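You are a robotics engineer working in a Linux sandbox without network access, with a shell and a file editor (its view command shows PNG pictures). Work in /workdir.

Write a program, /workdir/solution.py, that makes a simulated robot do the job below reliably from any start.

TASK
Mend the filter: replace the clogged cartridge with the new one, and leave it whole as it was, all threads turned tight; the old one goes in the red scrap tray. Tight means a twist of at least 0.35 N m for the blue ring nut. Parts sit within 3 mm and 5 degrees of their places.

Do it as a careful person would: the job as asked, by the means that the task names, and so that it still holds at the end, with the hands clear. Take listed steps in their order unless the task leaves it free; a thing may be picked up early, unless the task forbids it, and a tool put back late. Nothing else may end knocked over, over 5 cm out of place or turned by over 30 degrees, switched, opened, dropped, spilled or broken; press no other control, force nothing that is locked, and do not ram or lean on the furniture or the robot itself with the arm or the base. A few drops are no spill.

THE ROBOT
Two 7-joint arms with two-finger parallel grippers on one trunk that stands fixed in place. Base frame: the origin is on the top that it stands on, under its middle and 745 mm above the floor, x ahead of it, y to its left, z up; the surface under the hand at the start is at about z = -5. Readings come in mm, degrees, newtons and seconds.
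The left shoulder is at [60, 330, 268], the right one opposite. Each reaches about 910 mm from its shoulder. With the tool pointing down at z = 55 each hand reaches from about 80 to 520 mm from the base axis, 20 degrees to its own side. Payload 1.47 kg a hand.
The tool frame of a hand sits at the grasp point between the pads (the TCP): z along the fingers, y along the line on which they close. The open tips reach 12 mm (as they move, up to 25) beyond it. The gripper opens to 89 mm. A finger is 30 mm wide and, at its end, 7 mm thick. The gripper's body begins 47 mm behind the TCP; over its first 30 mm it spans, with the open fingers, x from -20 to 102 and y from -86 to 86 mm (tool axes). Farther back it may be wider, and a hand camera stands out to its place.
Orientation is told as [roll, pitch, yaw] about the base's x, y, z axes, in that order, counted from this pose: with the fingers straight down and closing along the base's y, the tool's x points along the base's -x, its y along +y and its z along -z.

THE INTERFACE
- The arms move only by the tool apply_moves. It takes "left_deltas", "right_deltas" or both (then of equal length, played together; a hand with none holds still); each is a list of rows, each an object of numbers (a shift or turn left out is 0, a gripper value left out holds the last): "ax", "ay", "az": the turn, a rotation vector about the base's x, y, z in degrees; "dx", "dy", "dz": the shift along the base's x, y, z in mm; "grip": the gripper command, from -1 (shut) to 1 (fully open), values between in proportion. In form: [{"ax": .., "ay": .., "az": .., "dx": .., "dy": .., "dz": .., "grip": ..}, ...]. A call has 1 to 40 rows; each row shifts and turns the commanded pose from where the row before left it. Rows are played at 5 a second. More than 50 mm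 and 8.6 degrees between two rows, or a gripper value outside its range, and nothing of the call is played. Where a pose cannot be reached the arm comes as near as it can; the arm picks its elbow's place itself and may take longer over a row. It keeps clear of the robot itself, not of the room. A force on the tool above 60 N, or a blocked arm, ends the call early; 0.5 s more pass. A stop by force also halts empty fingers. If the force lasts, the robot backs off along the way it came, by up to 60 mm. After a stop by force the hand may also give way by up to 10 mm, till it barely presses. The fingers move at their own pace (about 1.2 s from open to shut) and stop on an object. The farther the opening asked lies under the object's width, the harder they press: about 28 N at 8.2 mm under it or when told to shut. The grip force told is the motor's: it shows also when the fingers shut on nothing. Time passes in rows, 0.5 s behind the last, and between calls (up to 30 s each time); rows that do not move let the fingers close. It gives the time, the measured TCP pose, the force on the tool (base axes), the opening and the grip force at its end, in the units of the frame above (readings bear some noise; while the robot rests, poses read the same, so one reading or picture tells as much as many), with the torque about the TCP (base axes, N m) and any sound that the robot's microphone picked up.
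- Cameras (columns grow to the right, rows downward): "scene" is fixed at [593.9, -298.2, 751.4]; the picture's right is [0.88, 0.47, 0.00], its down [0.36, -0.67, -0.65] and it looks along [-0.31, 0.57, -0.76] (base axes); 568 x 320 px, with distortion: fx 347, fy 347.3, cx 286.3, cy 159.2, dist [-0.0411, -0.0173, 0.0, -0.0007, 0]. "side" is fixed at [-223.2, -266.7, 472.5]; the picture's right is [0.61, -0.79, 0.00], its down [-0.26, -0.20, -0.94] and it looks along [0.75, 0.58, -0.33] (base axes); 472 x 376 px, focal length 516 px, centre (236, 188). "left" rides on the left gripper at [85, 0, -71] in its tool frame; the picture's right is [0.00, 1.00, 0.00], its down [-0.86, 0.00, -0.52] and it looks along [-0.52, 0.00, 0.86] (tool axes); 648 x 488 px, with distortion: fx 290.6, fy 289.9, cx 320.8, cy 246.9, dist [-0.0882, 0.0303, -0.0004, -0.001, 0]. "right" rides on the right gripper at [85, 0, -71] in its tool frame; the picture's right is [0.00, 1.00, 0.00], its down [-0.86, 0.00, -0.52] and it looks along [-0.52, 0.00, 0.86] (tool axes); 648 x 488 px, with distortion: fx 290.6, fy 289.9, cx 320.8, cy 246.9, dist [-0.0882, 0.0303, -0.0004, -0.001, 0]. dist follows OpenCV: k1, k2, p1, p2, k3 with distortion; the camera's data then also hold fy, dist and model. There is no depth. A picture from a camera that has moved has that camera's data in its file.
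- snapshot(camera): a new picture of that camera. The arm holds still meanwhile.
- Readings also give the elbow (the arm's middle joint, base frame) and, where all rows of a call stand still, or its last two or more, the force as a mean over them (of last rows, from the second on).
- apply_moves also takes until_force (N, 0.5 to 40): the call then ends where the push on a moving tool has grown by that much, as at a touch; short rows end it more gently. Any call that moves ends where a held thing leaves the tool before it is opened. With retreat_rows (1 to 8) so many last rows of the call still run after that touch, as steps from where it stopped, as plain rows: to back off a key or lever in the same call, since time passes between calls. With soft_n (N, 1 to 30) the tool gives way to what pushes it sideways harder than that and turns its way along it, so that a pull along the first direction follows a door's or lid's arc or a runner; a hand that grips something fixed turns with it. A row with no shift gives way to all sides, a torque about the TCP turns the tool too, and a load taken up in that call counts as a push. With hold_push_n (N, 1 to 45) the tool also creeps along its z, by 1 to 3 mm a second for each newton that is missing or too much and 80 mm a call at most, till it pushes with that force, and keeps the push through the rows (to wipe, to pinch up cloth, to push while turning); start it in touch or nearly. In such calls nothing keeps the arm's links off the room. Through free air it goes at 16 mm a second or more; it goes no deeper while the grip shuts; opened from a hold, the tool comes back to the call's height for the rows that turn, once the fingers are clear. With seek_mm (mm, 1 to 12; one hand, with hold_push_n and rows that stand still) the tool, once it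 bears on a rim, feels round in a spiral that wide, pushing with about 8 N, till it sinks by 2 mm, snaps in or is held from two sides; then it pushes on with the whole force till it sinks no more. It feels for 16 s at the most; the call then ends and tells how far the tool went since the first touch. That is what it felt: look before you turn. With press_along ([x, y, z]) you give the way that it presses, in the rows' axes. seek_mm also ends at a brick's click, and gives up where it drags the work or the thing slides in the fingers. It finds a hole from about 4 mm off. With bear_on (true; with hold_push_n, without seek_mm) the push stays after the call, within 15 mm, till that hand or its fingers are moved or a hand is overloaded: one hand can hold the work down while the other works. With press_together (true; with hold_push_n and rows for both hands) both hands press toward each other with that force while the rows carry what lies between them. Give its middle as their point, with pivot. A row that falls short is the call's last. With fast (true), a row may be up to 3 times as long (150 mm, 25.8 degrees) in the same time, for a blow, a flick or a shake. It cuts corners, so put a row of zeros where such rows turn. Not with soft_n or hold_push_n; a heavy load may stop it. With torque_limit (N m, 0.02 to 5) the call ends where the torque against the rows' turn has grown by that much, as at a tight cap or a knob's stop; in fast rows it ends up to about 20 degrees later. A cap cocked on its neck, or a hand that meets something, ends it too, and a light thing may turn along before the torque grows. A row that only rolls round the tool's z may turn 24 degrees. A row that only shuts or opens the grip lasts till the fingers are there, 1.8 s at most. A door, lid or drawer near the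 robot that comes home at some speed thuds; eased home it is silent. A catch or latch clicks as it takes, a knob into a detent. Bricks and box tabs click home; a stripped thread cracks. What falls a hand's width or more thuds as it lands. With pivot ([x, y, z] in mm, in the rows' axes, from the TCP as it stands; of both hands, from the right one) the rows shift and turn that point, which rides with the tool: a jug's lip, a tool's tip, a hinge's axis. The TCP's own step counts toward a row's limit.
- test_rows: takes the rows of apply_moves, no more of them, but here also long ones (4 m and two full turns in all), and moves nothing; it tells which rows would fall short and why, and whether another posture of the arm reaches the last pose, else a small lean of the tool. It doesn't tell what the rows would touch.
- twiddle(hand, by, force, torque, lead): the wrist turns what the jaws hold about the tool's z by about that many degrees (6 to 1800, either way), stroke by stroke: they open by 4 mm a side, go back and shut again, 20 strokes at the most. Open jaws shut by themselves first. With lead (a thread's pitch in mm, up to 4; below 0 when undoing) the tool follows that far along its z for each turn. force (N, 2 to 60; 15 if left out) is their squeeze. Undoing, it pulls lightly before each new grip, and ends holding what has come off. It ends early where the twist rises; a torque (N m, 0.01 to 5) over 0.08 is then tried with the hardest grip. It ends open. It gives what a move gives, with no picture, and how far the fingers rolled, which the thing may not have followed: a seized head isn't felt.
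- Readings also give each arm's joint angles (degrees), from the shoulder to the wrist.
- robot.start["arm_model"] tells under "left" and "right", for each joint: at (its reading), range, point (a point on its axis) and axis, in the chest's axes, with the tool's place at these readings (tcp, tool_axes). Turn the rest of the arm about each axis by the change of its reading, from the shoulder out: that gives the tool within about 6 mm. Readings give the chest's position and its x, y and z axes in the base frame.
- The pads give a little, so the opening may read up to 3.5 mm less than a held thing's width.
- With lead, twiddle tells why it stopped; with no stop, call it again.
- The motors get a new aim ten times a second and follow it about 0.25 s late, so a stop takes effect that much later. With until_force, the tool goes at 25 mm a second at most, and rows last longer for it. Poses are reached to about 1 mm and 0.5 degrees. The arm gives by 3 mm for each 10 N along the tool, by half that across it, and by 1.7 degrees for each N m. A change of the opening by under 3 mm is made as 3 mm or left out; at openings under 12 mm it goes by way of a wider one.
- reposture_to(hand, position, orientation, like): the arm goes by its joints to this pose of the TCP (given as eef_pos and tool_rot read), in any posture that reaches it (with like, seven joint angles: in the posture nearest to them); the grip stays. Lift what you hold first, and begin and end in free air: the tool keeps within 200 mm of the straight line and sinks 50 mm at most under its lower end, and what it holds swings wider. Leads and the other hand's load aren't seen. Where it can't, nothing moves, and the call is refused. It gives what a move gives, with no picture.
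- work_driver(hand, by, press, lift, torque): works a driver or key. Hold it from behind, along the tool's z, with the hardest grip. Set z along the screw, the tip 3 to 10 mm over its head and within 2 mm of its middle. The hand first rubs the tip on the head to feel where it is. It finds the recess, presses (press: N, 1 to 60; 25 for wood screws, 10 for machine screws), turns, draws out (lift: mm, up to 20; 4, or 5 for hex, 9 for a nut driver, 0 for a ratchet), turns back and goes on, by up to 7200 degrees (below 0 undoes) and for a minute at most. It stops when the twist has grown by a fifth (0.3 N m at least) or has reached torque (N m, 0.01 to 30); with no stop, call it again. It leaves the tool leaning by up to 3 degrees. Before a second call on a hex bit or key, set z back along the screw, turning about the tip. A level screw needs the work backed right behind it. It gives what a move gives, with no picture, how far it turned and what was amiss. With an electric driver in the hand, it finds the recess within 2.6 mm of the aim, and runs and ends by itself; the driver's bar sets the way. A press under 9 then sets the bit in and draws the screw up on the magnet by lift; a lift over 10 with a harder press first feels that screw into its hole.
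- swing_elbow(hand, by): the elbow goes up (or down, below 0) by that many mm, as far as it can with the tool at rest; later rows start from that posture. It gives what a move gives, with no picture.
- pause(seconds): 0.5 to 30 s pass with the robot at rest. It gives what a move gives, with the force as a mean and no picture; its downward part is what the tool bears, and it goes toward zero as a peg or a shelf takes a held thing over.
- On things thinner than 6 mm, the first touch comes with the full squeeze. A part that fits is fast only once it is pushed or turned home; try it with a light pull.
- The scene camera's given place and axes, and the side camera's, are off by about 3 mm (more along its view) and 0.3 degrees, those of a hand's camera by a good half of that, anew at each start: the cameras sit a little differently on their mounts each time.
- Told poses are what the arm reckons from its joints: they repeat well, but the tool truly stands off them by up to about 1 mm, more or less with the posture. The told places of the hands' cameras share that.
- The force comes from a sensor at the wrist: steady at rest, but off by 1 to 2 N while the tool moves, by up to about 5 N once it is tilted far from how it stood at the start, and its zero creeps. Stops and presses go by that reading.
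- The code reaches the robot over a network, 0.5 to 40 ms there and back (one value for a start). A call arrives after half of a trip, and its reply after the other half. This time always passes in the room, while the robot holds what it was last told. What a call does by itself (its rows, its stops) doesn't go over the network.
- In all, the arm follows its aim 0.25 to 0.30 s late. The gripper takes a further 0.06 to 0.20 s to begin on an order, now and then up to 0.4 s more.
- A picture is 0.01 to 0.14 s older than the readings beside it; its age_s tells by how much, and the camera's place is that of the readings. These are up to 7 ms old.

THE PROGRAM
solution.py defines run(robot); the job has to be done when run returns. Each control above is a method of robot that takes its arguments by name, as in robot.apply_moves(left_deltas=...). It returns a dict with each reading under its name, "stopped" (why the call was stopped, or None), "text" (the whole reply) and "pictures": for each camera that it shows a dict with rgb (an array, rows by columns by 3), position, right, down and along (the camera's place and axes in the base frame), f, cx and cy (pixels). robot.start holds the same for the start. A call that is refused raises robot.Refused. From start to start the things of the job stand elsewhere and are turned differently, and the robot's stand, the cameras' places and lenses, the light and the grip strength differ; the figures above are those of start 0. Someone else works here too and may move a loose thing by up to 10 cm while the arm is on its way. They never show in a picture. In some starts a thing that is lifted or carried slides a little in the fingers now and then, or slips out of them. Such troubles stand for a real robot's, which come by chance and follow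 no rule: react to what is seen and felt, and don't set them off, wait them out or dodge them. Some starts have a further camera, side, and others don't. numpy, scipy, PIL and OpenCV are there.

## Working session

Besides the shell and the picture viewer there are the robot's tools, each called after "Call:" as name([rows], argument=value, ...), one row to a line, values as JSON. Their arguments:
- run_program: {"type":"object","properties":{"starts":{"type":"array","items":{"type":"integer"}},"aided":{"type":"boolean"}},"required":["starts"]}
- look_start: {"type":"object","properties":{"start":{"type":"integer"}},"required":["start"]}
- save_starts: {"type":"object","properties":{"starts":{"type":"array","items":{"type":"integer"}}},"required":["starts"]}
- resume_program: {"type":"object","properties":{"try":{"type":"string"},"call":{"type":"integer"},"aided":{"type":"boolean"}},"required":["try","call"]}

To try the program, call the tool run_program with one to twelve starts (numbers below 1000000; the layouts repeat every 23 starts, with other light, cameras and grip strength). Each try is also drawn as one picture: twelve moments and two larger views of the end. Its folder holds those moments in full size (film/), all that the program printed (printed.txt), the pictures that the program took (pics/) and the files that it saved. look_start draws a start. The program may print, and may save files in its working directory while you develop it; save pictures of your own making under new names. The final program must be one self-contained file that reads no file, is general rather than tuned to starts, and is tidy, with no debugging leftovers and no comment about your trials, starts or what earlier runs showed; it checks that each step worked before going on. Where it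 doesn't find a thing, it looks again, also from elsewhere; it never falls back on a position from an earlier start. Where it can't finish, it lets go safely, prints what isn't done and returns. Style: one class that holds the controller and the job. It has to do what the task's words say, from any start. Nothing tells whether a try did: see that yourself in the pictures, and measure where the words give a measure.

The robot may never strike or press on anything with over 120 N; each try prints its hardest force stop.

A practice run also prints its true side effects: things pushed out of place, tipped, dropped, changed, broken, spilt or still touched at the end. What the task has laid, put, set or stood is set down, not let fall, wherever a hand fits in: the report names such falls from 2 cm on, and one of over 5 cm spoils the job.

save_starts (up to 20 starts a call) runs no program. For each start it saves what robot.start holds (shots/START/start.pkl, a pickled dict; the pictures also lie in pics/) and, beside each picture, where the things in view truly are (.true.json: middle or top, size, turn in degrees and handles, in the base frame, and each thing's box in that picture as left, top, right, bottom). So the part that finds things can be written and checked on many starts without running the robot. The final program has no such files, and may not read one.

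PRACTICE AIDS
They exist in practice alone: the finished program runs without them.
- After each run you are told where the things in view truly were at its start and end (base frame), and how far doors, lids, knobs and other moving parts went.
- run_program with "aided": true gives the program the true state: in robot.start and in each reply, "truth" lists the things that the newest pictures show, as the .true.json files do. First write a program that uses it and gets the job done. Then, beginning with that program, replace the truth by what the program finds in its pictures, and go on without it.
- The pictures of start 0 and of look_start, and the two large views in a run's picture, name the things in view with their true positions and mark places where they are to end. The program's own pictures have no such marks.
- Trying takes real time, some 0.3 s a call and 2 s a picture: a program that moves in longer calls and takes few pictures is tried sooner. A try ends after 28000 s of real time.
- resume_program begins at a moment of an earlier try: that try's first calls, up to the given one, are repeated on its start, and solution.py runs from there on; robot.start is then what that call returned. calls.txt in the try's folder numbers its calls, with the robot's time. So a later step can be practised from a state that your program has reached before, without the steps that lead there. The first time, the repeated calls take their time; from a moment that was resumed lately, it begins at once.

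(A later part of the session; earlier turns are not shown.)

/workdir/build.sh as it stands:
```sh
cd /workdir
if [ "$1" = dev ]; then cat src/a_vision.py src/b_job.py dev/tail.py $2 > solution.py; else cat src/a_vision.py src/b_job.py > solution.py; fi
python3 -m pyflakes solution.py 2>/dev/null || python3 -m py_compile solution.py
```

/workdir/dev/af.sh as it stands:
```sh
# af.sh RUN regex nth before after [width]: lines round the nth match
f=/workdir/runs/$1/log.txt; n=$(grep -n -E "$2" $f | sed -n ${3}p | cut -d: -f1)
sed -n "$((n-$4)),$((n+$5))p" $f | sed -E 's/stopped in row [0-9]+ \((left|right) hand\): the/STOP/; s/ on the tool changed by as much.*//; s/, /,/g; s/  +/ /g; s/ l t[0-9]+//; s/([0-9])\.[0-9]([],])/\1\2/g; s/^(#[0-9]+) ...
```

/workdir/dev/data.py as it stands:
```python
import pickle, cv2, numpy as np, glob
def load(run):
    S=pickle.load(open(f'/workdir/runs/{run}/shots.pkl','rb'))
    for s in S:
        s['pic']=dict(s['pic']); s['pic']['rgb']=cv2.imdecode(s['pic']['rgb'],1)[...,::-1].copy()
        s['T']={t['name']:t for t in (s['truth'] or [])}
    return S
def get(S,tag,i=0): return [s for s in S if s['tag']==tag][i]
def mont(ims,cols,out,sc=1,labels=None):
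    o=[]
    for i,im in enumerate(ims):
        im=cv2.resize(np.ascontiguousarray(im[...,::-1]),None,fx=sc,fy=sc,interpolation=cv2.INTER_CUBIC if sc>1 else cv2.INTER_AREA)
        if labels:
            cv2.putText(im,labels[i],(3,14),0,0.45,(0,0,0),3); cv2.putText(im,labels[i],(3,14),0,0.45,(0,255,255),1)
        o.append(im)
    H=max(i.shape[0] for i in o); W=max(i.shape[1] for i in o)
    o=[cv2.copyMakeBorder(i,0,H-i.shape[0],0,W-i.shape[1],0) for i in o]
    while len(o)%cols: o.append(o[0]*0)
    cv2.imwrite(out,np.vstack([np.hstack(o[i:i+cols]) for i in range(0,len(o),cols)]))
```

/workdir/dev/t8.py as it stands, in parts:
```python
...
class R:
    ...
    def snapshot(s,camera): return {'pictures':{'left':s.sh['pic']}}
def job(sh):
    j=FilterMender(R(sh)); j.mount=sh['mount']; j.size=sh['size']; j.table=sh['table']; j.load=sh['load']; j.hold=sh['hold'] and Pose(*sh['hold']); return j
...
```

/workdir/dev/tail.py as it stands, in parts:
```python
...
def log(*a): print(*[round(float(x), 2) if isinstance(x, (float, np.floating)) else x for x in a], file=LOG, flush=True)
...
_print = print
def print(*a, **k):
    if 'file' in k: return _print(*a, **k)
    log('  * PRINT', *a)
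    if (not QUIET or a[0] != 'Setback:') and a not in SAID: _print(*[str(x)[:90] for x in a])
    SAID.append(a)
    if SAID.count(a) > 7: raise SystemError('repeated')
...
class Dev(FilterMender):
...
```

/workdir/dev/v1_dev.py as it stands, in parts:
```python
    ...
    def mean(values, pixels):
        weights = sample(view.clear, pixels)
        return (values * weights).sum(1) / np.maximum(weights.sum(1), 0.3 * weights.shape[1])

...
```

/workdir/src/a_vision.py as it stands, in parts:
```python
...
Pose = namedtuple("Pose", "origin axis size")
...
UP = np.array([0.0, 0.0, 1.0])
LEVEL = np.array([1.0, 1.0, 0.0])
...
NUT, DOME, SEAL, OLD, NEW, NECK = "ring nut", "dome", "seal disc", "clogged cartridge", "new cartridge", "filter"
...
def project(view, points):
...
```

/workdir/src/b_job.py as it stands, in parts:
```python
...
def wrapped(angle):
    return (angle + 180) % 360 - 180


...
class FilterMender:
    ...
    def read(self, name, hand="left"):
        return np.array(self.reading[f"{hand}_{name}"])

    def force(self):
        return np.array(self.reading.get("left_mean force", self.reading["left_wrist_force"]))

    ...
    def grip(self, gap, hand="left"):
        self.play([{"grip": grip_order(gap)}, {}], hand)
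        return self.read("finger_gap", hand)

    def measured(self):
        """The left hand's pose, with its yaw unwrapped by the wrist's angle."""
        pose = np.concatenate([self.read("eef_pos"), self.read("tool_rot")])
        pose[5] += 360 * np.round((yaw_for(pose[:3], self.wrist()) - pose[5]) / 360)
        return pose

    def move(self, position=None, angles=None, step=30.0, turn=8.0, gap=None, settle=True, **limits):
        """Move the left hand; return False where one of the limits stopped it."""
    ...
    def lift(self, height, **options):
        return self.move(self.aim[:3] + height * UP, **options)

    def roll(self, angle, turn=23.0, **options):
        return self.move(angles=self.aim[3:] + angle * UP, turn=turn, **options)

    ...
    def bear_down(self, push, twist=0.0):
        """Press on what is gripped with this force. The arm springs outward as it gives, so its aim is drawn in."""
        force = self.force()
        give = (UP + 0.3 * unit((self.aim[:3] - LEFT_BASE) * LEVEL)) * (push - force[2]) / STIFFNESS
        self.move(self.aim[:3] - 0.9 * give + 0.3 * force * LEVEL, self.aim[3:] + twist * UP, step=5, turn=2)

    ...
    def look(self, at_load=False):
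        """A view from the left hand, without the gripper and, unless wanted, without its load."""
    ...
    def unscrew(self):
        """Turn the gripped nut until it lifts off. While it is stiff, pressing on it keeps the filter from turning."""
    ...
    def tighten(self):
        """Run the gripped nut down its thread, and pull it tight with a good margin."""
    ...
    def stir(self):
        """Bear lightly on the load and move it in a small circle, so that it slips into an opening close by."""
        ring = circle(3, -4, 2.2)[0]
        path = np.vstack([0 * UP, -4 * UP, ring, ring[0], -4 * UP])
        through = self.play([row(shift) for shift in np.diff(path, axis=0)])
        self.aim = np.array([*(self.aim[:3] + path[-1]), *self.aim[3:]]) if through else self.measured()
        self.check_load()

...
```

Call:
resume_program(try="024_start34", call=341, aided=true)

```text
start 34: the program ran to its end; ended at 675 s after 47 calls; force stops 1, the hardest at 60 N; side effects: filter dome is still touched; filter nut is still touched; picture: runs/027_start34/film.png
truly, at the start (base frame, mm): new cartridge middle [291.0, -105.0, 51.0], turned -137.0 degrees; white filter dome middle [397.0, 62.0, 125.0], turned -122.0 degrees; blue ring nut middle [397.0, 62.0, 108.0], turned -122.0 degrees; clogged cartridge middle [397.0, 62.0, 79.0], turned -122.0 degrees; filter scrap top [441.0, 282.0, -2.0], turned -106.0 degrees; limescale filter leaflet middle [568.0, -32.0, 127.0], turned -121.0 degrees; spares tray middle [291.0, -105.0, 2.0], turned -137.0 degrees; yellow t-shirt middle [380.0, -329.0, 30.0], its own corners (two of the hem, then the upper outer ends) [[314.0, -282.0, -4.0], [388.0, -307.0, -4.0], [342.0, -421.0, -4.0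], [368.0, -235.0, -3.0]], the middle of its top edge [430.0, -423.0, -4.0], 17% lying open; limescale filter middle [397.0, 62.0, 51.0], turned -122.0 degrees; red scrap tray middle [441.0, 282.0, 9.0], turned -106.0 degrees
truly, at the end (base frame, mm): new cartridge middle [393.0, 62.0, 79.0], turned -121.0 degrees; white filter dome middle [393.0, 63.0, 125.0], turned 180.0 degrees; blue ring nut middle [393.0, 62.0, 108.0], turned 94.0 degrees; clogged cartridge middle [440.0, 282.0, 51.0], turned -90.0 degrees; filter scrap top [441.0, 282.0, -2.0], turned -106.0 degrees; limescale filter middle [393.0, 62.0, 51.0], turned -128.0 degrees; limescale filter leaflet middle [568.0, -32.0, 127.0], turned -121.0 degrees; spares tray middle [291.0, -105.0, 2.0], turned -137.0 degrees; red scrap tray middle [441.0, 282.0, 9.0], turned -106.0 degrees; yellow t-shirt middle [380.0, -329.0, 30.0], its own corners (two of the hem, then the upper outer ends) [[314.0, -282.0, -4.0], [388.0, -307.0, -4.0], [342.0, -421.0, -4.0], [368.0, -235.0, -3.0]], the middle of its top edge [430.0, -423.0, -4.0], 17% lying open
-69 395.0 62.7 124.7 [ 0. -2.  1.] 49.2 0.01 0.01 0.00 rel -81 f -123 d -121
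-69 395.3 63.1 94.2 [-1.  1.  2.] 63.6 -0.01 -0.01 -0.01 rel -81 f -123 d -121
-69 395.1 63.0 94.3 [-1.  1.  1.] 48.8 -0.01 -0.01 -0.01 rel -81 f -123 d -121
-69 395.2 62.9 93.9 [-6.  3. 33.] 49.6 0.02 0.01 -0.01 rel -81 f -123 d -121
-102 395.9 62.9 93.8 [-1.  1. 33.] 49.2 0.02 0.06 0.09 rel -114 f -123 d -154
-106 395.7 63.1 93.7 [ 0.  1. 34.] 49.2 0.09 0.08 -0.01 rel -118 f -123 d -158
-110 395.8 63.1 93.7 [ 0.  1. 34.] 49.2 0.20 0.07 0.01 rel -123 f -123 d -162
-114 395.8 63.0 93.6 [-0. -0. 36.] 49.2 0.09 0.11 0.02 rel -127 f -123 d -166
-118 395.9 63.0 93.7 [ 1. -2. 33.] 49.2 0.13 0.03 0.00 rel -131 f -123 d -170
-123 395.4 63.3 93.8 [-1.  0. 36.] 48.8 0.16 0.23 0.00 rel -135 f -123 d -173
-126 394.6 63.3 93.7 [-2.  0. 37.] 48.8 0.18 0.17 -0.11 rel -137 f -124 d -176
EXC RuntimeError('the left arm fell short')
```

```bash
cd /workdir && grep '^#' runs/027_start34/log.txt | tail -6 | cut -c1-260
```

```text
#40  l t669 [395.6, 63.1, 93.7] [0.6, 0.1, -122.5] F [-1.4, 1.2, 36.8] T 0.23 gap 49.2 j357 17 -2 98
#41  l t670 [395.4, 63.3, 93.8] [0.6, 0.1, -122.6] F [-2.1, 2.0, 37.2] T 0.0 gap 48.8 j357 17 -2 98
#43 bear_down l t671 [395.4, 63.1, 93.6] [0.6, 0.2, -126.1] F [-1.8, 0.3, 36.6] T 0.18 gap 48.8 j357 18 -2 94
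#44  l t673 [394.2, 63.4, 93.7] [0.4, 0.2, -126.5] F [-3.9, 1.9, 38.2] T 0.17 gap 48.8 j357 18 -2 94 stops so far: 1, the hardest at 60 N stopped (left hand): the force on the tool passed its limit at 60 N (the readings are from after the stop); th
#45  l t674 [394.6, 63.3, 93.7] [0.5, 0.1, -126.5] F [-1.6, 1.2, 3.1] T -0.11 gap 48.8 j357 18 -2 94 stops so far: 1, the hardest at 60 N
#47 bear_down l t675 [394.2, 63.1, 93.7] [0.5, 0.1, -130.8] F [-1.2, 1.6, 2.9] T 0.28 gap 48.8 j357 18 -2 90 stops so far: 1, the hardest at 60 N
```

```bash
cd /workdir; grep -m3 -E 'take/grasp.*/grip|unscrew' runs/024_start34/log.txt | cut -c1-160; cat > dev/x4.py <<'E'

def tr(s):
    T = {t['name']: t for t in s.robot.snapshot(camera='scene')['truth']}
    if 'blue ring nut' not in T: T.update({t['name']: t for t in s.robot.snapshot(camera='left')['truth']})
    n, f, d = T['blue ring nut'], T['limescale filter'], T.get('white filter dome', {'yaw': 0})
    return 'rel %d f %d d %d' % (wrapped(n['yaw'] - f['yaw']), f['yaw'], d['yaw'])
def show(s):
    R = [s.reading] + [s.robot.pause(seconds=.5) for _ in range(2)]
    _print('%.0f' % R[-1]['left_tool_rot'][2], R[-1]['left_eef_pos'][2], s.force().round()[2], *['%.2f' % r['left_torque'][2] for r in R], tr(s))
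def mend(s):
    s.aim = s.measured()
    s.bear_down(20); show(s)
    for a in [2] * 6 + [4] * 6 + [-4] * 6 + [-2] * 9:
        s.bear_down(20, a); show(s)
Dev.mend = mend
E
./build.sh dev dev/x4.py
```

```text
#37 take/grasp/close_on/grip l t60 [397.4, 62.1, 125.0] [0.1, 0.0, 51.6] F [-0.9, 1.9, 1.0] T -0.04 gap 50.9 j357 22 -1 -89
#38 take/unscrew/bear_down l t61 [397.3, 62.2, 125.0] [0.0, 0.0, 51.6] F [-3.9, 3.0, 18.8] T -0.01 gap 50.9 j357 22 -1 -90
#39 take/unscrew/roll l t65 [397.2, 62.4, 125.1] [0.1, 0.2, 96.5] F [-5.2, 3.4, 21.1] T -0.05 gap 50.9 j357 21 -0 -45
```

Call:
resume_program(try="024_start34", call=37, aided=true)

```text
start 34: the program ran to its end; ended at 153 s after 112 calls; force stops 0; side effects: filter nut is still touched; picture: runs/028_start34/film.png
truly, at the start (base frame, mm): new cartridge middle [291.0, -105.0, 51.0], turned -137.0 degrees; white filter dome middle [397.0, 62.0, 125.0], turned -122.0 degrees; blue ring nut middle [397.0, 62.0, 108.0], turned -122.0 degrees; clogged cartridge middle [397.0, 62.0, 79.0], turned -122.0 degrees; filter scrap top [441.0, 282.0, -2.0], turned -106.0 degrees; limescale filter leaflet middle [568.0, -32.0, 127.0], turned -121.0 degrees; spares tray middle [291.0, -105.0, 2.0], turned -137.0 degrees; yellow t-shirt middle [380.0, -329.0, 30.0], its own corners (two of the hem, then the upper outer ends) [[314.0, -282.0, -4.0], [388.0, -307.0, -4.0], [342.0, -421.0, -4.0], [368.0, -235.0, -3.0]], the middle of its top edge [430.0, -423.0, -4.0], 17% lying open; limescale filter middle [397.0, 62.0, 51.0], turned -122.0 degrees; red scrap tray middle [441.0, 282.0, 9.0], turned -106.0 degrees
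truly, at the end (base frame, mm): new cartridge middle [291.0, -105.0, 51.0], turned -137.0 degrees; white filter dome middle [397.0, 62.0, 125.0], turned -123.0 degrees; blue ring nut middle [397.0, 62.0, 108.0], turned -123.0 degrees; clogged cartridge middle [397.0, 62.0, 79.0], turned -123.0 degrees; filter scrap top [441.0, 282.0, -2.0], turned -106.0 degrees; limescale filter middle [397.0, 62.0, 51.0], turned -123.0 degrees; limescale filter leaflet middle [568.0, -32.0, 127.0], turned -121.0 degrees; spares tray middle [291.0, -105.0, 2.0], turned -137.0 degrees; red scrap tray middle [441.0, 282.0, 9.0], turned -106.0 degrees; yellow t-shirt middle [380.0, -329.0, 30.0], its own corners (two of the hem, then the upper outer ends) [[314.0, -282.0, -4.0], [388.0, -307.0, -4.0], [342.0, -421.0, -4.0], [368.0, -235.0, -3.0]], the middle of its top edge [430.0, -423.0, -4.0], 17% lying open
52 124.8 19.0 -0.01 -0.01 -0.01 rel 0 f -122 d -122
53 124.8 19.0 -0.32 -0.32 -0.32 rel 1 f -122 d -122
55 124.8 17.0 -0.32 -0.31 -0.32 rel 3 f -122 d -122
57 124.8 23.0 -0.33 -0.31 -0.29 rel 5 f -122 d -122
59 124.8 18.0 -0.31 -0.29 -0.31 rel 7 f -122 d -122
61 124.8 21.0 -0.25 -0.25 -0.27 rel 9 f -122 d -122
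63 124.8 20.0 -0.25 -0.25 -0.23 rel 12 f -122 d -122
67 124.8 20.0 -0.04 -0.03 0.01 rel 16 f -122 d -122
72 124.8 20.0 -0.15 -0.13 -0.13 rel 20 f -122 d -122
75 124.8 20.0 -0.10 -0.11 -0.09 rel 24 f -122 d -122
80 124.9 22.0 -0.06 -0.05 -0.05 rel 28 f -122 d -122
84 124.9 20.0 -0.03 -0.04 -0.04 rel 32 f -122 d -122
88 124.9 20.0 -0.05 -0.04 -0.02 rel 36 f -122 d -122
84 124.9 20.0 0.04 0.04 -0.03 rel 33 f -122 d -122
80 125.0 18.0 0.03 -0.01 0.01 rel 28 f -122 d -122
76 124.9 21.0 0.09 0.06 0.06 rel 25 f -122 d -122
72 124.9 20.0 0.13 0.12 0.12 rel 20 f -122 d -122
68 124.8 20.0 0.17 0.18 0.15 rel 17 f -122 d -122
64 124.8 19.0 0.05 0.04 0.05 rel 13 f -122 d -122
62 124.8 21.0 0.22 0.23 0.19 rel 11 f -122 d -122
60 124.8 20.0 0.26 0.28 0.29 rel 9 f -122 d -122
58 124.7 20.0 0.30 0.30 0.30 rel 7 f -122 d -122
56 124.7 19.0 0.30 0.28 0.26 rel 5 f -122 d -122
54 124.7 21.0 0.31 0.30 0.32 rel 3 f -122 d -122
52 124.7 20.0 0.31 0.28 0.32 rel 1 f -122 d -122
51 124.7 19.0 0.53 0.54 0.53 rel 0 f -122 d -122
49 124.4 20.0 0.80 0.78 0.77 rel 0 f -122 d -122
47 124.1 19.0 0.65 0.63 0.63 rel 0 f -123 d -123
```

```bash
cd /workdir; cat > dev/x4.py <<'E'

def tr(s):
    T = {t['name']: t for t in s.robot.snapshot(camera='scene')['truth']}
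    n, f = T['blue ring nut'], T['limescale filter']
    return 'rel %d f %d' % (wrapped(n['yaw'] - f['yaw']), f['yaw'])
def sweep(s, a, n):
    out = []
    for _ in range(n):
        s.roll(a); out.append('%.1f:%.2f' % (s.read('tool_rot')[2], s.reading['left_torque'][2]))
    _print(*out, tr(s))
def mend(s):
    s.aim = s.measured()
    s.bear_down(22); s.bear_down(22)
    sweep(s, .2, 14); sweep(s, 2, 2); sweep(s, -2, 2); sweep(s, -.5, 11); sweep(s, .2, 28); sweep(s, -1, 12);  sweep(s, .3, 22)
Dev.mend = mend
E
./build.sh dev dev/x4.py
```

```text
(no output)
```

Call:
resume_program(try="024_start34", call=37, aided=true)

```text
start 34: the program ran to its end; ended at 170 s after 100 calls; force stops 0; side effects: filter nut is still touched; picture: runs/029_start34/film.png
truly, at the start (base frame, mm): new cartridge middle [291.0, -105.0, 51.0], turned -137.0 degrees; white filter dome middle [397.0, 62.0, 125.0], turned -122.0 degrees; blue ring nut middle [397.0, 62.0, 108.0], turned -122.0 degrees; clogged cartridge middle [397.0, 62.0, 79.0], turned -122.0 degrees; filter scrap top [441.0, 282.0, -2.0], turned -106.0 degrees; limescale filter leaflet middle [568.0, -32.0, 127.0], turned -121.0 degrees; spares tray middle [291.0, -105.0, 2.0], turned -137.0 degrees; yellow t-shirt middle [380.0, -329.0, 30.0], its own corners (two of the hem, then the upper outer ends) [[314.0, -282.0, -4.0], [388.0, -307.0, -4.0], [342.0, -421.0, -4.0], [368.0, -235.0, -3.0]], the middle of its top edge [430.0, -423.0, -4.0], 17% lying open; limescale filter middle [397.0, 62.0, 51.0], turned -122.0 degrees; red scrap tray middle [441.0, 282.0, 9.0], turned -106.0 degrees
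truly, at the end (base frame, mm): new cartridge middle [291.0, -105.0, 51.0], turned -137.0 degrees; white filter dome middle [397.0, 62.0, 125.0], turned -122.0 degrees; blue ring nut middle [397.0, 62.0, 108.0], turned -118.0 degrees; clogged cartridge middle [397.0, 62.0, 79.0], turned -122.0 degrees; filter scrap top [441.0, 282.0, -2.0], turned -106.0 degrees; limescale filter middle [397.0, 62.0, 51.0], turned -122.0 degrees; limescale filter leaflet middle [568.0, -32.0, 127.0], turned -121.0 degrees; spares tray middle [291.0, -105.0, 2.0], turned -137.0 degrees; red scrap tray middle [441.0, 282.0, 9.0], turned -106.0 degrees; yellow t-shirt middle [380.0, -329.0, 30.0], its own corners (two of the hem, then the upper outer ends) [[314.0, -282.0, -4.0], [388.0, -307.0, -4.0], [342.0, -421.0, -4.0], [368.0, -235.0, -3.0]], the middle of its top edge [430.0, -423.0, -4.0], 17% lying open
51.6:-0.24 51.6:-0.22 51.6:-0.23 52.0:-0.32 52.0:-0.32 52.0:-0.30 52.3:-0.33 52.3:-0.31 52.7:-0.32 53.0:-0.32 53.0:-0.33 53.4:-0.29 53.8:-0.32 53.8:-0.31 rel 2 f -122
55.7:-0.32 57.6:-0.31 rel 6 f -122
57.1:0.27 55.1:0.32 rel 3 f -122
54.6:0.28 54.2:0.31 53.7:0.30 53.2:0.30 52.7:0.29 52.2:0.31 51.8:0.32 51.4:0.31 51.2:0.52 50.9:0.77 50.3:0.77 rel 0 f -122
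50.3:0.53 50.3:0.54 50.3:0.55 50.3:0.29 50.2:0.29 50.3:0.05 50.3:0.05 50.4:-0.21 50.4:-0.18 50.4:-0.20 50.7:-0.23 50.7:-0.23 51.1:-0.31 51.1:-0.31 51.5:-0.32 51.5:-0.31 51.9:-0.32 51.9:-0.32 52.2:-0.31 52.3:-0.31 52.3:-0.26 52.6:-0.32 53.0:-0.31 53.0:-0.27 53.4:-0.31 53.4:-0.32 53.8:-0.32 53.8:-0.29 rel 3 f -122
53.7:-0.03 53.3:0.30 52.3:0.31 51.1:0.31 50.3:0.36 50.0:0.77 49.0:0.81 48.1:0.78 46.7:0.63 45.9:0.69 44.7:0.62 43.9:0.61 rel -1 f -122
43.8:0.54 43.8:0.28 43.8:0.28 43.8:0.04 43.8:0.05 43.9:-0.19 44.3:-0.30 44.4:-0.28 44.8:-0.32 44.8:-0.29 45.2:-0.31 45.6:-0.33 45.6:-0.32 46.1:-0.33 46.5:-0.32 46.5:-0.32 46.9:-0.33 47.3:-0.33 47.7:-0.32 47.7:-0.31 48.2:-0.32 48.6:-0.31 rel 4 f -122
```

```bash
cd /workdir; python3 - <<'E'
import pickle
S=pickle.load(open('runs/024_start34/shots.pkl','rb'))
s=[s for s in S if s['n']<37][-1]; print(s['size'],s['table'],s['places']['filter'])
E
cat > dev/x4.py <<'E'

def tr(s):
    T = {t['name']: t for t in s.robot.snapshot(camera='scene')['truth']}
    if 'blue ring nut' not in T: T.update({t['name']: t for t in s.robot.snapshot(camera='left')['truth']})
    n, f = T['blue ring nut'], T['limescale filter']
    return 'rel %d f %d' % (wrapped(n['yaw'] - f['yaw']), f['yaw'])
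def sweep(s, a, n):
    out = []
    for _ in range(n):
        s.roll(a); out.append('%.0f:%.2f/%.2f' % (s.read('tool_rot')[2], s.reading['left_torque'][2], s.robot.pause(seconds=.5)['left_torque'][2]))
        if s.reading['left_torque'][2] > .7: break
    _print(*out, tr(s))
def pull(s):
    _print('stop', tr(s)); s.roll(20, turn=4); s.bear_down(24); s.bear_down(24); sweep(s, -3, 25); s.bear_down(0); return 1
def mend(s):
    s.aim = s.measured(); s.size = .945; s.table = -5
    p = Pose(np.array([397.4, 62.1, 107.]), UP, s.size)
    for k in range(3):
        s.places = {NECK: p}; s.hold = Pose(np.array([0, 0, -18.]), UP, s.size); s.load = (NUT,)
        s.unscrew()
        s.lift(-70, step=2, until_force=3.5)
        if k == 2: s.stir(); s.lift(-8, step=2, until_force=3.5)
        s.tighten(); s.move(s.aim[:3] * LEVEL + 125 * UP, step=10); s.grip(0)
Dev.mend = mend; Dev.pull_tight = pull
E
./build.sh dev dev/x4.py
```

```text
0.947956188973694 -5.343892966951017 (array([397.30404076,  61.73305764, 106.51493733]), array([0., 0., 1.]), np.float64(0.947956188973694))
```

Call:
resume_program(try="024_start34", call=37, aided=true)

```text
start 34: the program ran to its end; ended at 715 s after 333 calls; force stops 0; side effects: filter nut is still touched; picture: runs/030_start34/film.png
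truly, at the start (base frame, mm): new cartridge middle [291.0, -105.0, 51.0], turned -137.0 degrees; white filter dome middle [397.0, 62.0, 125.0], turned -122.0 degrees; blue ring nut middle [397.0, 62.0, 108.0], turned -122.0 degrees; clogged cartridge middle [397.0, 62.0, 79.0], turned -122.0 degrees; filter scrap top [441.0, 282.0, -2.0], turned -106.0 degrees; limescale filter leaflet middle [568.0, -32.0, 127.0], turned -121.0 degrees; spares tray middle [291.0, -105.0, 2.0], turned -137.0 degrees; yellow t-shirt middle [380.0, -329.0, 30.0], its own corners (two of the hem, then the upper outer ends) [[314.0, -282.0, -4.0], [388.0, -307.0, -4.0], [342.0, -421.0, -4.0], [368.0, -235.0, -3.0]], the middle of its top edge [430.0, -423.0, -4.0], 17% lying open; limescale filter middle [397.0, 62.0, 51.0], turned -122.0 degrees; red scrap tray middle [441.0, 282.0, 9.0], turned -106.0 degrees
truly, at the end (base frame, mm): new cartridge middle [291.0, -105.0, 51.0], turned -137.0 degrees; white filter dome middle [390.0, 68.0, 125.0], turned -138.0 degrees; blue ring nut middle [390.0, 68.0, 108.0], turned 151.0 degrees; clogged cartridge middle [390.0, 68.0, 79.0], turned -138.0 degrees; filter scrap top [441.0, 282.0, -2.0], turned -106.0 degrees; limescale filter middle [390.0, 68.0, 51.0], turned -138.0 degrees; limescale filter leaflet middle [568.0, -32.0, 127.0], turned -121.0 degrees; spares tray middle [291.0, -105.0, 2.0], turned -137.0 degrees; red scrap tray middle [441.0, 282.0, 9.0], turned -106.0 degrees; yellow t-shirt middle [380.0, -329.0, 30.0], its own corners (two of the hem, then the upper outer ends) [[314.0, -282.0, -4.0], [388.0, -307.0, -4.0], [342.0, -421.0, -4.0], [368.0, -235.0, -3.0]], the middle of its top edge [430.0, -423.0, -4.0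], 17% lying open
stop rel 104 f -131
-108:0.07/0.12 -112:0.15/0.15 -114:0.16/0.16 -118:0.04/0.04 -120:0.04/0.03 -124:0.04/0.04 -126:0.04/0.03 -130:0.05/0.04 -132:0.05/0.03 -135:0.07/0.04 -138:0.54/0.50 -140:0.59/0.53 -143:0.76/0.76 rel 92 f -131
stop rel -160 f -132
-80:0.07/0.04 -83:0.07/0.03 -86:0.14/0.11 -89:0.18/0.00 -92:0.17/0.18 -95:0.25/0.23 -98:0.27/0.29 -101:0.31/0.31 -104:0.04/0.04 -106:0.52/0.57 -109:0.85/0.84 rel -168 f -135
stop rel -62 f -136
-105:0.03/-0.01 -108:0.02/0.01 -111:0.06/0.11 -114:0.14/0.02 -117:0.10/0.04 -120:0.14/0.07 -123:0.22/0.10 -126:0.26/0.20 -129:0.31/0.30 -132:0.30/0.30 -134:0.88/0.87 rel -71 f -137
```

```bash
cd /workdir; sed -i 's/\[397.4, 62.1, 107.\]/[395.3, 62.5, 107.]/' dev/x4.py && ./build.sh dev dev/x4.py
```

```text
(no output)
```

Call:
resume_program(try="024_start34", call=340, aided=true)

```text
start 34: the program ran to its end; ended at 641 s after 2 calls; force stops 0; side effects: filter old was dropped, not set down; picture: runs/031_start34/film.png
truly, at the start (base frame, mm): new cartridge middle [291.0, -105.0, 51.0], turned -137.0 degrees; white filter dome middle [397.0, 62.0, 125.0], turned -122.0 degrees; blue ring nut middle [397.0, 62.0, 108.0], turned -122.0 degrees; clogged cartridge middle [397.0, 62.0, 79.0], turned -122.0 degrees; filter scrap top [441.0, 282.0, -2.0], turned -106.0 degrees; limescale filter leaflet middle [568.0, -32.0, 127.0], turned -121.0 degrees; spares tray middle [291.0, -105.0, 2.0], turned -137.0 degrees; yellow t-shirt middle [380.0, -329.0, 30.0], its own corners (two of the hem, then the upper outer ends) [[314.0, -282.0, -4.0], [388.0, -307.0, -4.0], [342.0, -421.0, -4.0], [368.0, -235.0, -3.0]], the middle of its top edge [430.0, -423.0, -4.0], 17% lying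 open; limescale filter middle [397.0, 62.0, 51.0], turned -122.0 degrees; red scrap tray middle [441.0, 282.0, 9.0], turned -106.0 degrees
truly, at the end (base frame, mm): new cartridge middle [291.0, -105.0, 51.0], turned -137.0 degrees; black seal disc middle [204.0, 54.0, 3.0], turned -137.0 degrees; white filter dome middle [268.0, 181.0, 10.0], turned -116.0 degrees; blue ring nut middle [256.0, 98.0, 5.0], turned -36.0 degrees; clogged cartridge middle [420.0, 170.0, 11.0], turned 88.0 degrees; filter scrap top [441.0, 283.0, -2.0], turned -105.0 degrees; limescale filter middle [396.0, 63.0, 51.0], turned -122.0 degrees; limescale filter leaflet middle [568.0, -32.0, 127.0], turned -121.0 degrees; spares tray middle [291.0, -105.0, 2.0], turned -137.0 degrees; red scrap tray middle [441.0, 283.0, 9.0], turned -105.0 degrees; yellow t-shirt middle [380.0, -329.0, 30.0], its own corners (two of the hem, then the upper outer ends) [[314.0, -282.0, -4.0], [388.0, -307.0, -4.0], [342.0, -421.0, -4.0], [368.0, -235.0, -3.0]], the middle of its top edge [430.0, -423.0, -4.0], 17% lying open
EXC RuntimeError('the ring nut slipped out of the fingers')
```

Call:
resume_program(try="024_start34", call=341, aided=true)

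```text
start 34: the program ran to its end; ended at 1303 s after 345 calls; force stops 0; side effects: filter nut is still touched; picture: runs/032_start34/film.png
truly, at the start (base frame, mm): new cartridge middle [291.0, -105.0, 51.0], turned -137.0 degrees; white filter dome middle [397.0, 62.0, 125.0], turned -122.0 degrees; blue ring nut middle [397.0, 62.0, 108.0], turned -122.0 degrees; clogged cartridge middle [397.0, 62.0, 79.0], turned -122.0 degrees; filter scrap top [441.0, 282.0, -2.0], turned -106.0 degrees; limescale filter leaflet middle [568.0, -32.0, 127.0], turned -121.0 degrees; spares tray middle [291.0, -105.0, 2.0], turned -137.0 degrees; yellow t-shirt middle [380.0, -329.0, 30.0], its own corners (two of the hem, then the upper outer ends) [[314.0, -282.0, -4.0], [388.0, -307.0, -4.0], [342.0, -421.0, -4.0], [368.0, -235.0, -3.0]], the middle of its top edge [430.0, -423.0, -4.0], 17% lying open; limescale filter middle [397.0, 62.0, 51.0], turned -122.0 degrees; red scrap tray middle [441.0, 282.0, 9.0], turned -106.0 degrees
truly, at the end (base frame, mm): new cartridge middle [386.0, 77.0, 79.0], turned -136.0 degrees; white filter dome middle [385.0, 77.0, 125.0], turned -142.0 degrees; blue ring nut middle [386.0, 77.0, 108.0], turned -5.0 degrees; clogged cartridge middle [440.0, 282.0, 51.0], turned -90.0 degrees; filter scrap top [441.0, 282.0, -2.0], turned -106.0 degrees; limescale filter middle [386.0, 77.0, 51.0], turned -143.0 degrees; limescale filter leaflet middle [568.0, -32.0, 127.0], turned -121.0 degrees; spares tray middle [291.0, -105.0, 2.0], turned -137.0 degrees; red scrap tray middle [441.0, 282.0, 9.0], turned -106.0 degrees; yellow t-shirt middle [380.0, -329.0, 30.0], its own corners (two of the hem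, then the upper outer ends) [[314.0, -282.0, -4.0], [388.0, -307.0, -4.0], [342.0, -421.0, -4.0], [368.0, -235.0, -3.0]], the middle of its top edge [430.0, -423.0, -4.0], 17% lying open
stop rel 2 f -120
-116:0.01/0.05 -119:0.40/0.34 -122:0.33/0.14 -125:0.43/0.32 -128:0.40/0.43 -131:0.25/0.15 -134:0.40/0.22 -137:0.22/0.46 -139:0.71/0.47 rel -6 f -117
stop rel 76 f -114
-127:0.21/0.02 -129:0.12/0.08 -132:0.49/0.20 -135:0.22/0.45 -138:0.63/0.18 -141:0.44/0.38 -144:0.75/0.24 rel 68 f -105
stop rel 148 f -104
-103:0.04/0.04 -106:0.03/0.03 -108:0.05/0.03 -112:0.14/0.08 -114:0.31/0.12 -118:0.01/-0.08 -120:0.20/0.29 -123:0.44/0.40 -126:0.38/0.15 -129:0.40/0.29 -132:0.25/0.37 -135:0.42/0.29 -138:0.28/0.38 -141:0.37/0.23 -144:0.16/0.22 -147:0.56/0.21 -150:0.51/0.19 -153:0.58/0.06 -156:0.56/0.47 -159:0.37/0.43 -162:0.61/0.47 -165:0.44/-0.01 -168:0.10/0.14 -171:0.00/-0.10 -174:-0.05/0.39 rel 139 f -145
```

```bash
cd /workdir; cat > dev/x4.py <<'E'

def tr(s):
    T = {t['name']: t for t in s.robot.snapshot(camera='scene')['truth']}
    if 'white filter dome' not in T or 'blue ring nut' not in T: T.update({t['name']: t for t in s.robot.snapshot(camera='left')['truth']})
    n, f, d = T['blue ring nut'], T['limescale filter'], T['white filter dome']
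    return 'rel %d f %d d %d' % (wrapped(n['yaw'] - f['yaw']), f['yaw'], d['yaw']), [(k[:5], t['tilt'], t['foot_top_z']) for k, t in T.items() if k[:5] in ('new c', 'white', 'blue ', 'black')]
def sweep(s, a, n):
    out = []
    for _ in range(n):
        s.roll(a); out.append('%.2f/%.2f' % (s.reading['left_torque'][2], s.robot.pause(seconds=.5)['left_torque'][2]))
    _print(*out, *tr(s))
def dome(s):
    s.bear_down(0); s.grip(64); s.lift(24, step=6); _print('dome', s.grip(0)); sweep(s, 3, 4); s.grip(64); s.lift(-24, step=6); s.grip(0)
def mend(s):
    s.aim = s.measured(); s.size = .945; s.table = -5
    s.bear_down(24); s.roll(-42, turn=4); sweep(s, -1, 2); dome(s)
    s.bear_down(24); s.roll(-12, turn=4); sweep(s, -1, 2); dome(s)
    s.bear_down(24); s.roll(-14, turn=4); sweep(s, -1, 2); dome(s)
    s.bear_down(24); s.roll(-12, turn=4); sweep(s, -1, 2); dome(s)
Dev.mend = mend
E
./build.sh dev dev/x4.py
```

```text
(no output)
```

Call:
resume_program(try="024_start34", call=341, aided=true)

```text
start 34: the program ran to its end; ended at 744 s after 92 calls; force stops 0; side effects: filter nut is still touched; picture: runs/033_start34/film.png
truly, at the start (base frame, mm): new cartridge middle [291.0, -105.0, 51.0], turned -137.0 degrees; white filter dome middle [397.0, 62.0, 125.0], turned -122.0 degrees; blue ring nut middle [397.0, 62.0, 108.0], turned -122.0 degrees; clogged cartridge middle [397.0, 62.0, 79.0], turned -122.0 degrees; filter scrap top [441.0, 282.0, -2.0], turned -106.0 degrees; limescale filter leaflet middle [568.0, -32.0, 127.0], turned -121.0 degrees; spares tray middle [291.0, -105.0, 2.0], turned -137.0 degrees; yellow t-shirt middle [380.0, -329.0, 30.0], its own corners (two of the hem, then the upper outer ends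) [[314.0, -282.0, -4.0], [388.0, -307.0, -4.0], [342.0, -421.0, -4.0], [368.0, -235.0, -3.0]], the middle of its top edge [430.0, -423.0, -4.0], 17% lying open; limescale filter middle [397.0, 62.0, 51.0], turned -122.0 degrees; red scrap tray middle [441.0, 282.0, 9.0], turned -106.0 degrees
truly, at the end (base frame, mm): new cartridge middle [391.0, 62.0, 79.0], turned -92.0 degrees; white filter dome middle [390.0, 63.0, 125.0], turned -88.0 degrees; blue ring nut middle [391.0, 63.0, 108.0], turned 106.0 degrees; clogged cartridge middle [440.0, 282.0, 51.0], turned -90.0 degrees; filter scrap top [441.0, 282.0, -2.0], turned -106.0 degrees; limescale filter middle [391.0, 63.0, 51.0], turned -100.0 degrees; limescale filter leaflet middle [568.0, -32.0, 127.0], turned -121.0 degrees; spares tray middle [291.0, -105.0, 2.0], turned -137.0 degrees; red scrap tray middle [441.0, 282.0, 9.0], turned -106.0 degrees; yellow t-shirt middle [380.0, -329.0, 30.0], its own corners (two of the hem, then the upper outer ends) [[314.0, -282.0, -4.0], [388.0, -307.0, -4.0], [342.0, -421.0, -4.0], [368.0, -235.0, -3.0]], the middle of its top edge [430.0, -423.0, -4.0], 17% lying open
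0.24/0.17 0.26/0.25 rel -124 f -123 d -121 [('new c', 1, [27.0, 132.0]), ('white', 0, [110.0, 140.0]), ('blue ', 0, [98.0, 118.0])]
dome 30.8
-0.03/-0.03 -0.03/-0.02 -0.05/-0.03 -0.04/-0.03 rel -124 f -123 d -110 [('new c', 1, [27.0, 132.0]), ('white', 0, [110.0, 141.0]), ('blue ', 0, [98.0, 118.0])]
0.04/0.03 0.06/0.03 rel -139 f -122 d -110 [('new c', 1, [27.0, 132.0]), ('white', 0, [110.0, 140.0]), ('blue ', 0, [98.0, 118.0])]
dome 31.2
-0.08/-0.06 -0.15/-0.17 -0.23/-0.06 -0.05/-0.06 rel -139 f -112 d -99 [('new c', 1, [27.0, 132.0]), ('white', 0, [110.0, 140.0]), ('blue ', 0, [98.0, 118.0])]
0.74/0.64 0.64/0.49 rel -152 f -112 d -100 [('new c', 1, [27.0, 132.0]), ('white', 0, [110.0, 140.0]), ('blue ', 0, [98.0, 118.0])]
dome 30.4
-0.22/-0.02 -0.13/0.00 -0.18/-0.03 -0.03/0.05 rel -152 f -102 d -90 [('new c', 1, [27.0, 132.0]), ('white', 0, [110.0, 140.0]), ('blue ', 0, [98.0, 118.0])]
0.40/0.18 0.34/0.17 rel -155 f -109 d -97 [('new c', 1, [27.0, 132.0]), ('white', 0, [110.0, 140.0]), ('blue ', 0, [98.0, 118.0])]
dome 30.8
-0.12/-0.04 -0.02/-0.12 -0.19/-0.04 -0.03/-0.08 rel -154 f -100 d -88 [('new c', 1, [27.0, 132.0]), ('white', 0, [110.0, 140.0]), ('blue ', 0, [98.0, 118.0])]
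```

```bash
cd /workdir; cat > dev/ch.py <<'E'
import re,glob,sys,numpy as np
for f in sorted(sum([glob.glob(f'runs/{a}/log.txt') for a in sys.argv[1:]],[])):
    L=open(f).read().split('\n'); T=[];tr={};seen={};rel={};fz={};cur=None
    for l in L:
        m=re.match(r'\s+true (.*?) (\[.*\])$',l)
        if m:
            try: tr[m[1][:5]]=eval(m[2])
            except: pass
        m=re.match(r"  \* press \('(\w+)",l)
        if m: cur=m[1]; fz[cur]=[]
        m=re.match(r'#\d+ \S*press_home l .*?\] (\[.*?\]) F (\[.*?\])',l)
        if m and cur: fz[cur].append((round(eval(m[2])[2]),eval(m[1])[:2]))
        m=re.match(r'#\d+ \S*pull_tight l .* T (\S+)',l)
        if m: T.append(float(m[1]))
    if len(T)<4: continue
    T=np.array(T[:len(T)//2*2]).reshape(-1,2)
    print(f[5:-8],'chat %.2f'%np.abs(T[:,0]-T[:,1]).mean(),'tilt',[tr.get(k,[0]*6)[5] for k in ('new c','black','white')],{k:(max(x[0] for x in v),v[-1][1]) for k,v in fz.items() if v})
E
python3 dev/ch.py '01[5-9]*' '02[0-4]*'; bash dev/af.sh 024_start34 '\* press' 1 4 12 150;  bash dev/af.sh 024_start34 '\* press' 2 4 9 150
```

```text
018_start25 chat 0.22 tilt [0, 1, 0] {'new': (14, [-0.2, 0.0]), 'seal': (50, [-2.0, 0.4]), 'dome': (15, [-0.5, 0.0])}
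018_start31 chat 0.07 tilt [1, 0, 0] {'new': (35, [-1.1, -0.3]), 'dome': (14, [-0.2, -0.1])}
021_start29 chat 0.13 tilt [0, 0, 0] {'new': (46, [-1.2, 0.0]), 'seal': (17, [-0.1, 0.0]), 'dome': (15, [-0.2, -0.1])}
022_start24 chat 0.31 tilt [0, 0, 0] {'new': (12, [0.0, 0.0]), 'seal': (15, [-0.2, 0.0]), 'dome': (17, [-0.2, -0.1])}
022_start26 chat 0.13 tilt [0, 0, 0] {'new': (20, [-0.7, 0.1]), 'seal': (15, [-0.2, -0.2]), 'dome': (16, [-0.1, 0.0])}
022_start28 chat 0.08 tilt [0, 0, 0] {'new': (20, [-0.4, -0.2]), 'seal': (15, [-0.4, 0.0]), 'dome': (14, [-0.2, 0.1])}
022_start33 chat 0.02 tilt [0, 0, 0] {'new': (24, [-0.6, 0.6]), 'seal': (13, [-0.2, 0.6]), 'dome': (15, [0.0, 0.5])}
024_start34 chat 0.13 tilt [1, 0, 0] {'new': (18, [0.0, 0.0]), 'seal': (14, [0.1, -0.1]), 'dome': (11, [-0.1, 0.2])}
024_start37 chat 0.28 tilt [0, 0, 0] {'new': (11, [0.1, 0.1]), 'seal': (16, [-0.1, 0.0]), 'dome': (11, [-0.1, 0.1])}
024_start39 chat 0.16 tilt [0, 0, 0] {'new': (18, [-0.2, -0.1]), 'seal': (28, [-0.8, -0.1]), 'dome': (16, [0.0, -0.5])}
024_start41 chat 0.10 tilt [1, 0, 0] {'new': (31, [-1.0, -0.1]), 'seal': (14, [0.0, 0.2]), 'dome': (36, [-1.0, 0.1])}
024_start43 chat 0.25 tilt [1, 0, 0] {'new': (22, [-0.6, -0.3]), 'seal': (16, [-0.2, -0.5]), 'dome': (16, [-0.3, -0.4])}
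#201 fit/steer [396,63,226] [0,0,52] F [-0,0,0] T 0.01 gap 13.2 j 36 6 -94
#202 fit/steer [397,64,223] [0,0,52] F [-0,0,0] T 0.01 gap 13.2 j 36 6 -94
#203 fit/lift [398,63,143] [0,0,52] F [-0,0,2] T 0.0 gap 13.2 j 37 1 -90
#204 fit/lift [398,63,136] [0,0,52] F [-0,0,2] T 0.01 gap 13.2 j 37 0 -90
 * press ('new cartridge',) 0.46
#205 press_home/press_home [398,63,134] [0,0,52] F [-0,0,7] T 0.03 gap 13.2 j 37 0 -90
#206 press_home/press_home [398,63,134] [0,0,52] F [-4,3,17] T 0.0 gap 13.2 j 37 -0 -90
#207 press_home/bear_down [397,63,135] [0,0,52] F [-0,0,-2] T 0.01 gap 13.2 j 37 0 -90
 * release ('new cartridge',) [397.07 63.1 106.37] [ 0. -0. 1.] sag 32.06
#208 release/grip [397,63,136] [0,0,52] F [-0,0,-0] T 0.0 gap 32.9 j 37 0 -90
#209 release/lift [397,63,181] [0,0,52] F [-0,0,0] T 0.0 gap 32.9 j 36 4 -93
== load () mounted [('new ',-0.1)] astray []
#210 views_of/travel [393,63,188] [-0,0,-127] F [-0,0,0] T 0.0 gap 88.3 j 54 9 84
 true new cartridge [397,63,27,132,-113,0]
#212 views_of/roll [393,64,188] [-0,0,51] F [-0,0,0] T 0.0 gap 88.3 j 35 5 -94
#213 views_of/travel [393,64,188] [-0,0,51] F [-0,0,0] T 0.0 gap 88.3 j 35 5 -93
 measure 0.63 [397.14 62.95 105.86] moved [ 0.07 -0.15 -0.51]
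#232 fit/steer [394,65,181] [0,-0,51] F [0,0,0] T 0.0 gap 22.1 j 19 2 -91
#233 fit/steer [397,64,176] [0,-0,51] F [-0,0,0] T 0.0 gap 22.1 j 19 1 -91
#234 fit/steer [398,64,173] [0,-0,51] F [-0,0,0] T 0.01 gap 22.1 j 19 1 -91
#235 fit/lift [398,64,140] [0,-0,51] F [-0,0,0] T 0.01 gap 22.1 j 19 0 -90
 * press ('seal',) 0.97
#236 press_home/press_home [398,64,139] [-0,-0,51] F [-0,0,5] T 0.01 gap 22.1 j 19 0 -90
#237 press_home/press_home [398,64,139] [0,-0,51] F [-3,2,13] T -0.01 gap 22.1 j 19 0 -90
#238 press_home/bear_down [398,64,139] [0,-0,51] F [-0,0,0] T 0.0 gap 22.1 j 19 0 -90
 * release ('seal',) [397.92 62.95 106.29] [-0. -0. 1.] sag 111.52
#239 release/grip [398,64,139] [0,-0,51] F [-0,0,0] T 0.01 gap 42.0 j 19 0 -90
#240 release/lift [398,64,185] [0,-0,51] F [-0,0,0] T 0.0 gap 42.0 j 19 2 -91
== load () mounted [('seal',-0.2),('new ',-0.7)] astray []
#241 views_of/travel [394,64,189] [0,0,-128] F [-0,0,0] T 0.0 gap 88.8 j 27 3 88
 true black seal [397,62,106,123,-119,0]
```

```bash
cd /workdir && grep -il crack runs/*/log.txt | head; grep -h -i -o -E "(sound|heard)[^.]{0,60}" runs/02[0-4]*/log.txt | sed -E 's/[0-9.]+//g' | sort | uniq -c | sort -rn | head -5; python3 - <<'E'
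exec(open('dev/t8.py').read().split("if __name__")[0])
S=load('024_start34')
print([t for t in S[1]['truth'] if t['name'] in ('limescale filter','spares tray')], S[0]['size'], [t for t in S[0]['truth'] if t['name']=='spares tray'])
s=S[-1]; print(s['tag'])
a=cv2.imread('runs/024_start34/pics/000_side.png')[...,::-1]; b=cv2.imread('runs/024_start34/pics/000_right.png')[...,::-1]
mont([b,S[-2]['pic']['rgb']],2,'v.png',1)
E
ls runs/024_start34/film | head -20
```

```text
     33 heard: thud
      6 heard: thud stopped in row  (left hand): the held thing left the
      2 heard: thud, thud
      2 heard: thud stopped in row  (left hand): the held thing left th
      1 heard: thud, thud, thud
[{'name': 'limescale filter', 'centre': [397.0, 62.0, 51.0], 'size': [142.0, 104.0, 112.0], 'yaw': -122.0, 'tilt': 0, 'foot_top_z': [-5.0, 106.0]}, {'name': 'spares tray', 'centre': [291.0, -105.0, 2.0], 'size': [104.0, 104.0, 15.0], 'yaw': -137.0, 'tilt': 0, 'foot_top_z': [-5.0, 10.0]}] 1.0 []
assemble/check_scrap
00_0s.png
01_48s.png
02_96s.png
03_145s.png
04_201s.png
05_288s.png
06_453s.png
07_627s.png
08_773s.png
09_904s.png
10_1126s.png
11_1312s.png
```

View /workdir/v.png

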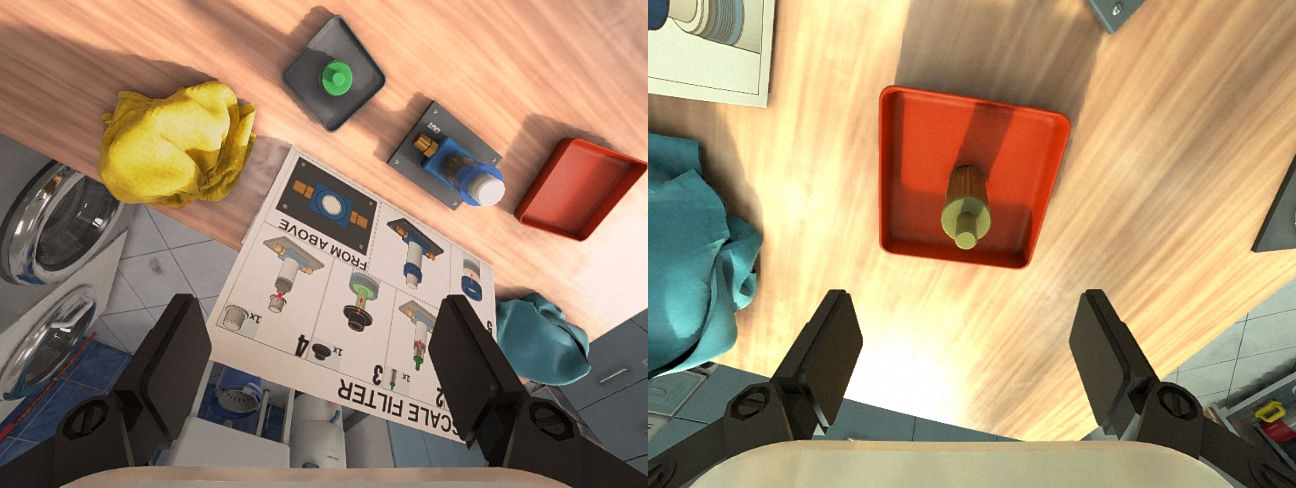

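```bash
cd /workdir && python3 - <<'E'
exec(open('dev/t8.py').read().split("if __name__")[0])
S=load('024_start43')
s=[s for s in S if 'survey/views' in s['tag']][0]
j=job(S[-1]); v=job(s).look(); t=s['T']['limescale filter']; print(t, j.size)
# orthophotos at several heights
ims=[]
for sh in (s,[q for q in S if 'survey/views' in q['tag']][1]):
  v=job(sh).look()
  c=project(v,np.array(t['centre'])); x,y=c.astype(int)
  ims.append(cv2.resize(sh['pic']['rgb'][max(y-110,0):y+110,x-130:x+130],None,fx=2,fy=2,interpolation=cv2.INTER_CUBIC))
for f in ('runs/024_start34/film/04_201s.png','runs/024_start34/film/08_773s.png'):
    a=cv2.imread(f)[...,::-1]; print(a.shape); ims.append(a)
mont(ims,2,'v.png',1)
E
```

```text
{'name': 'limescale filter', 'centre': [377.0, 62.0, 52.0], 'size': [141.0, 104.0, 111.0], 'yaw': -121.0, 'tilt': 0, 'foot_top_z': [-3.0, 108.0]} 0.9414657825747016
(400, 640, 3)
(400, 640, 3)
```

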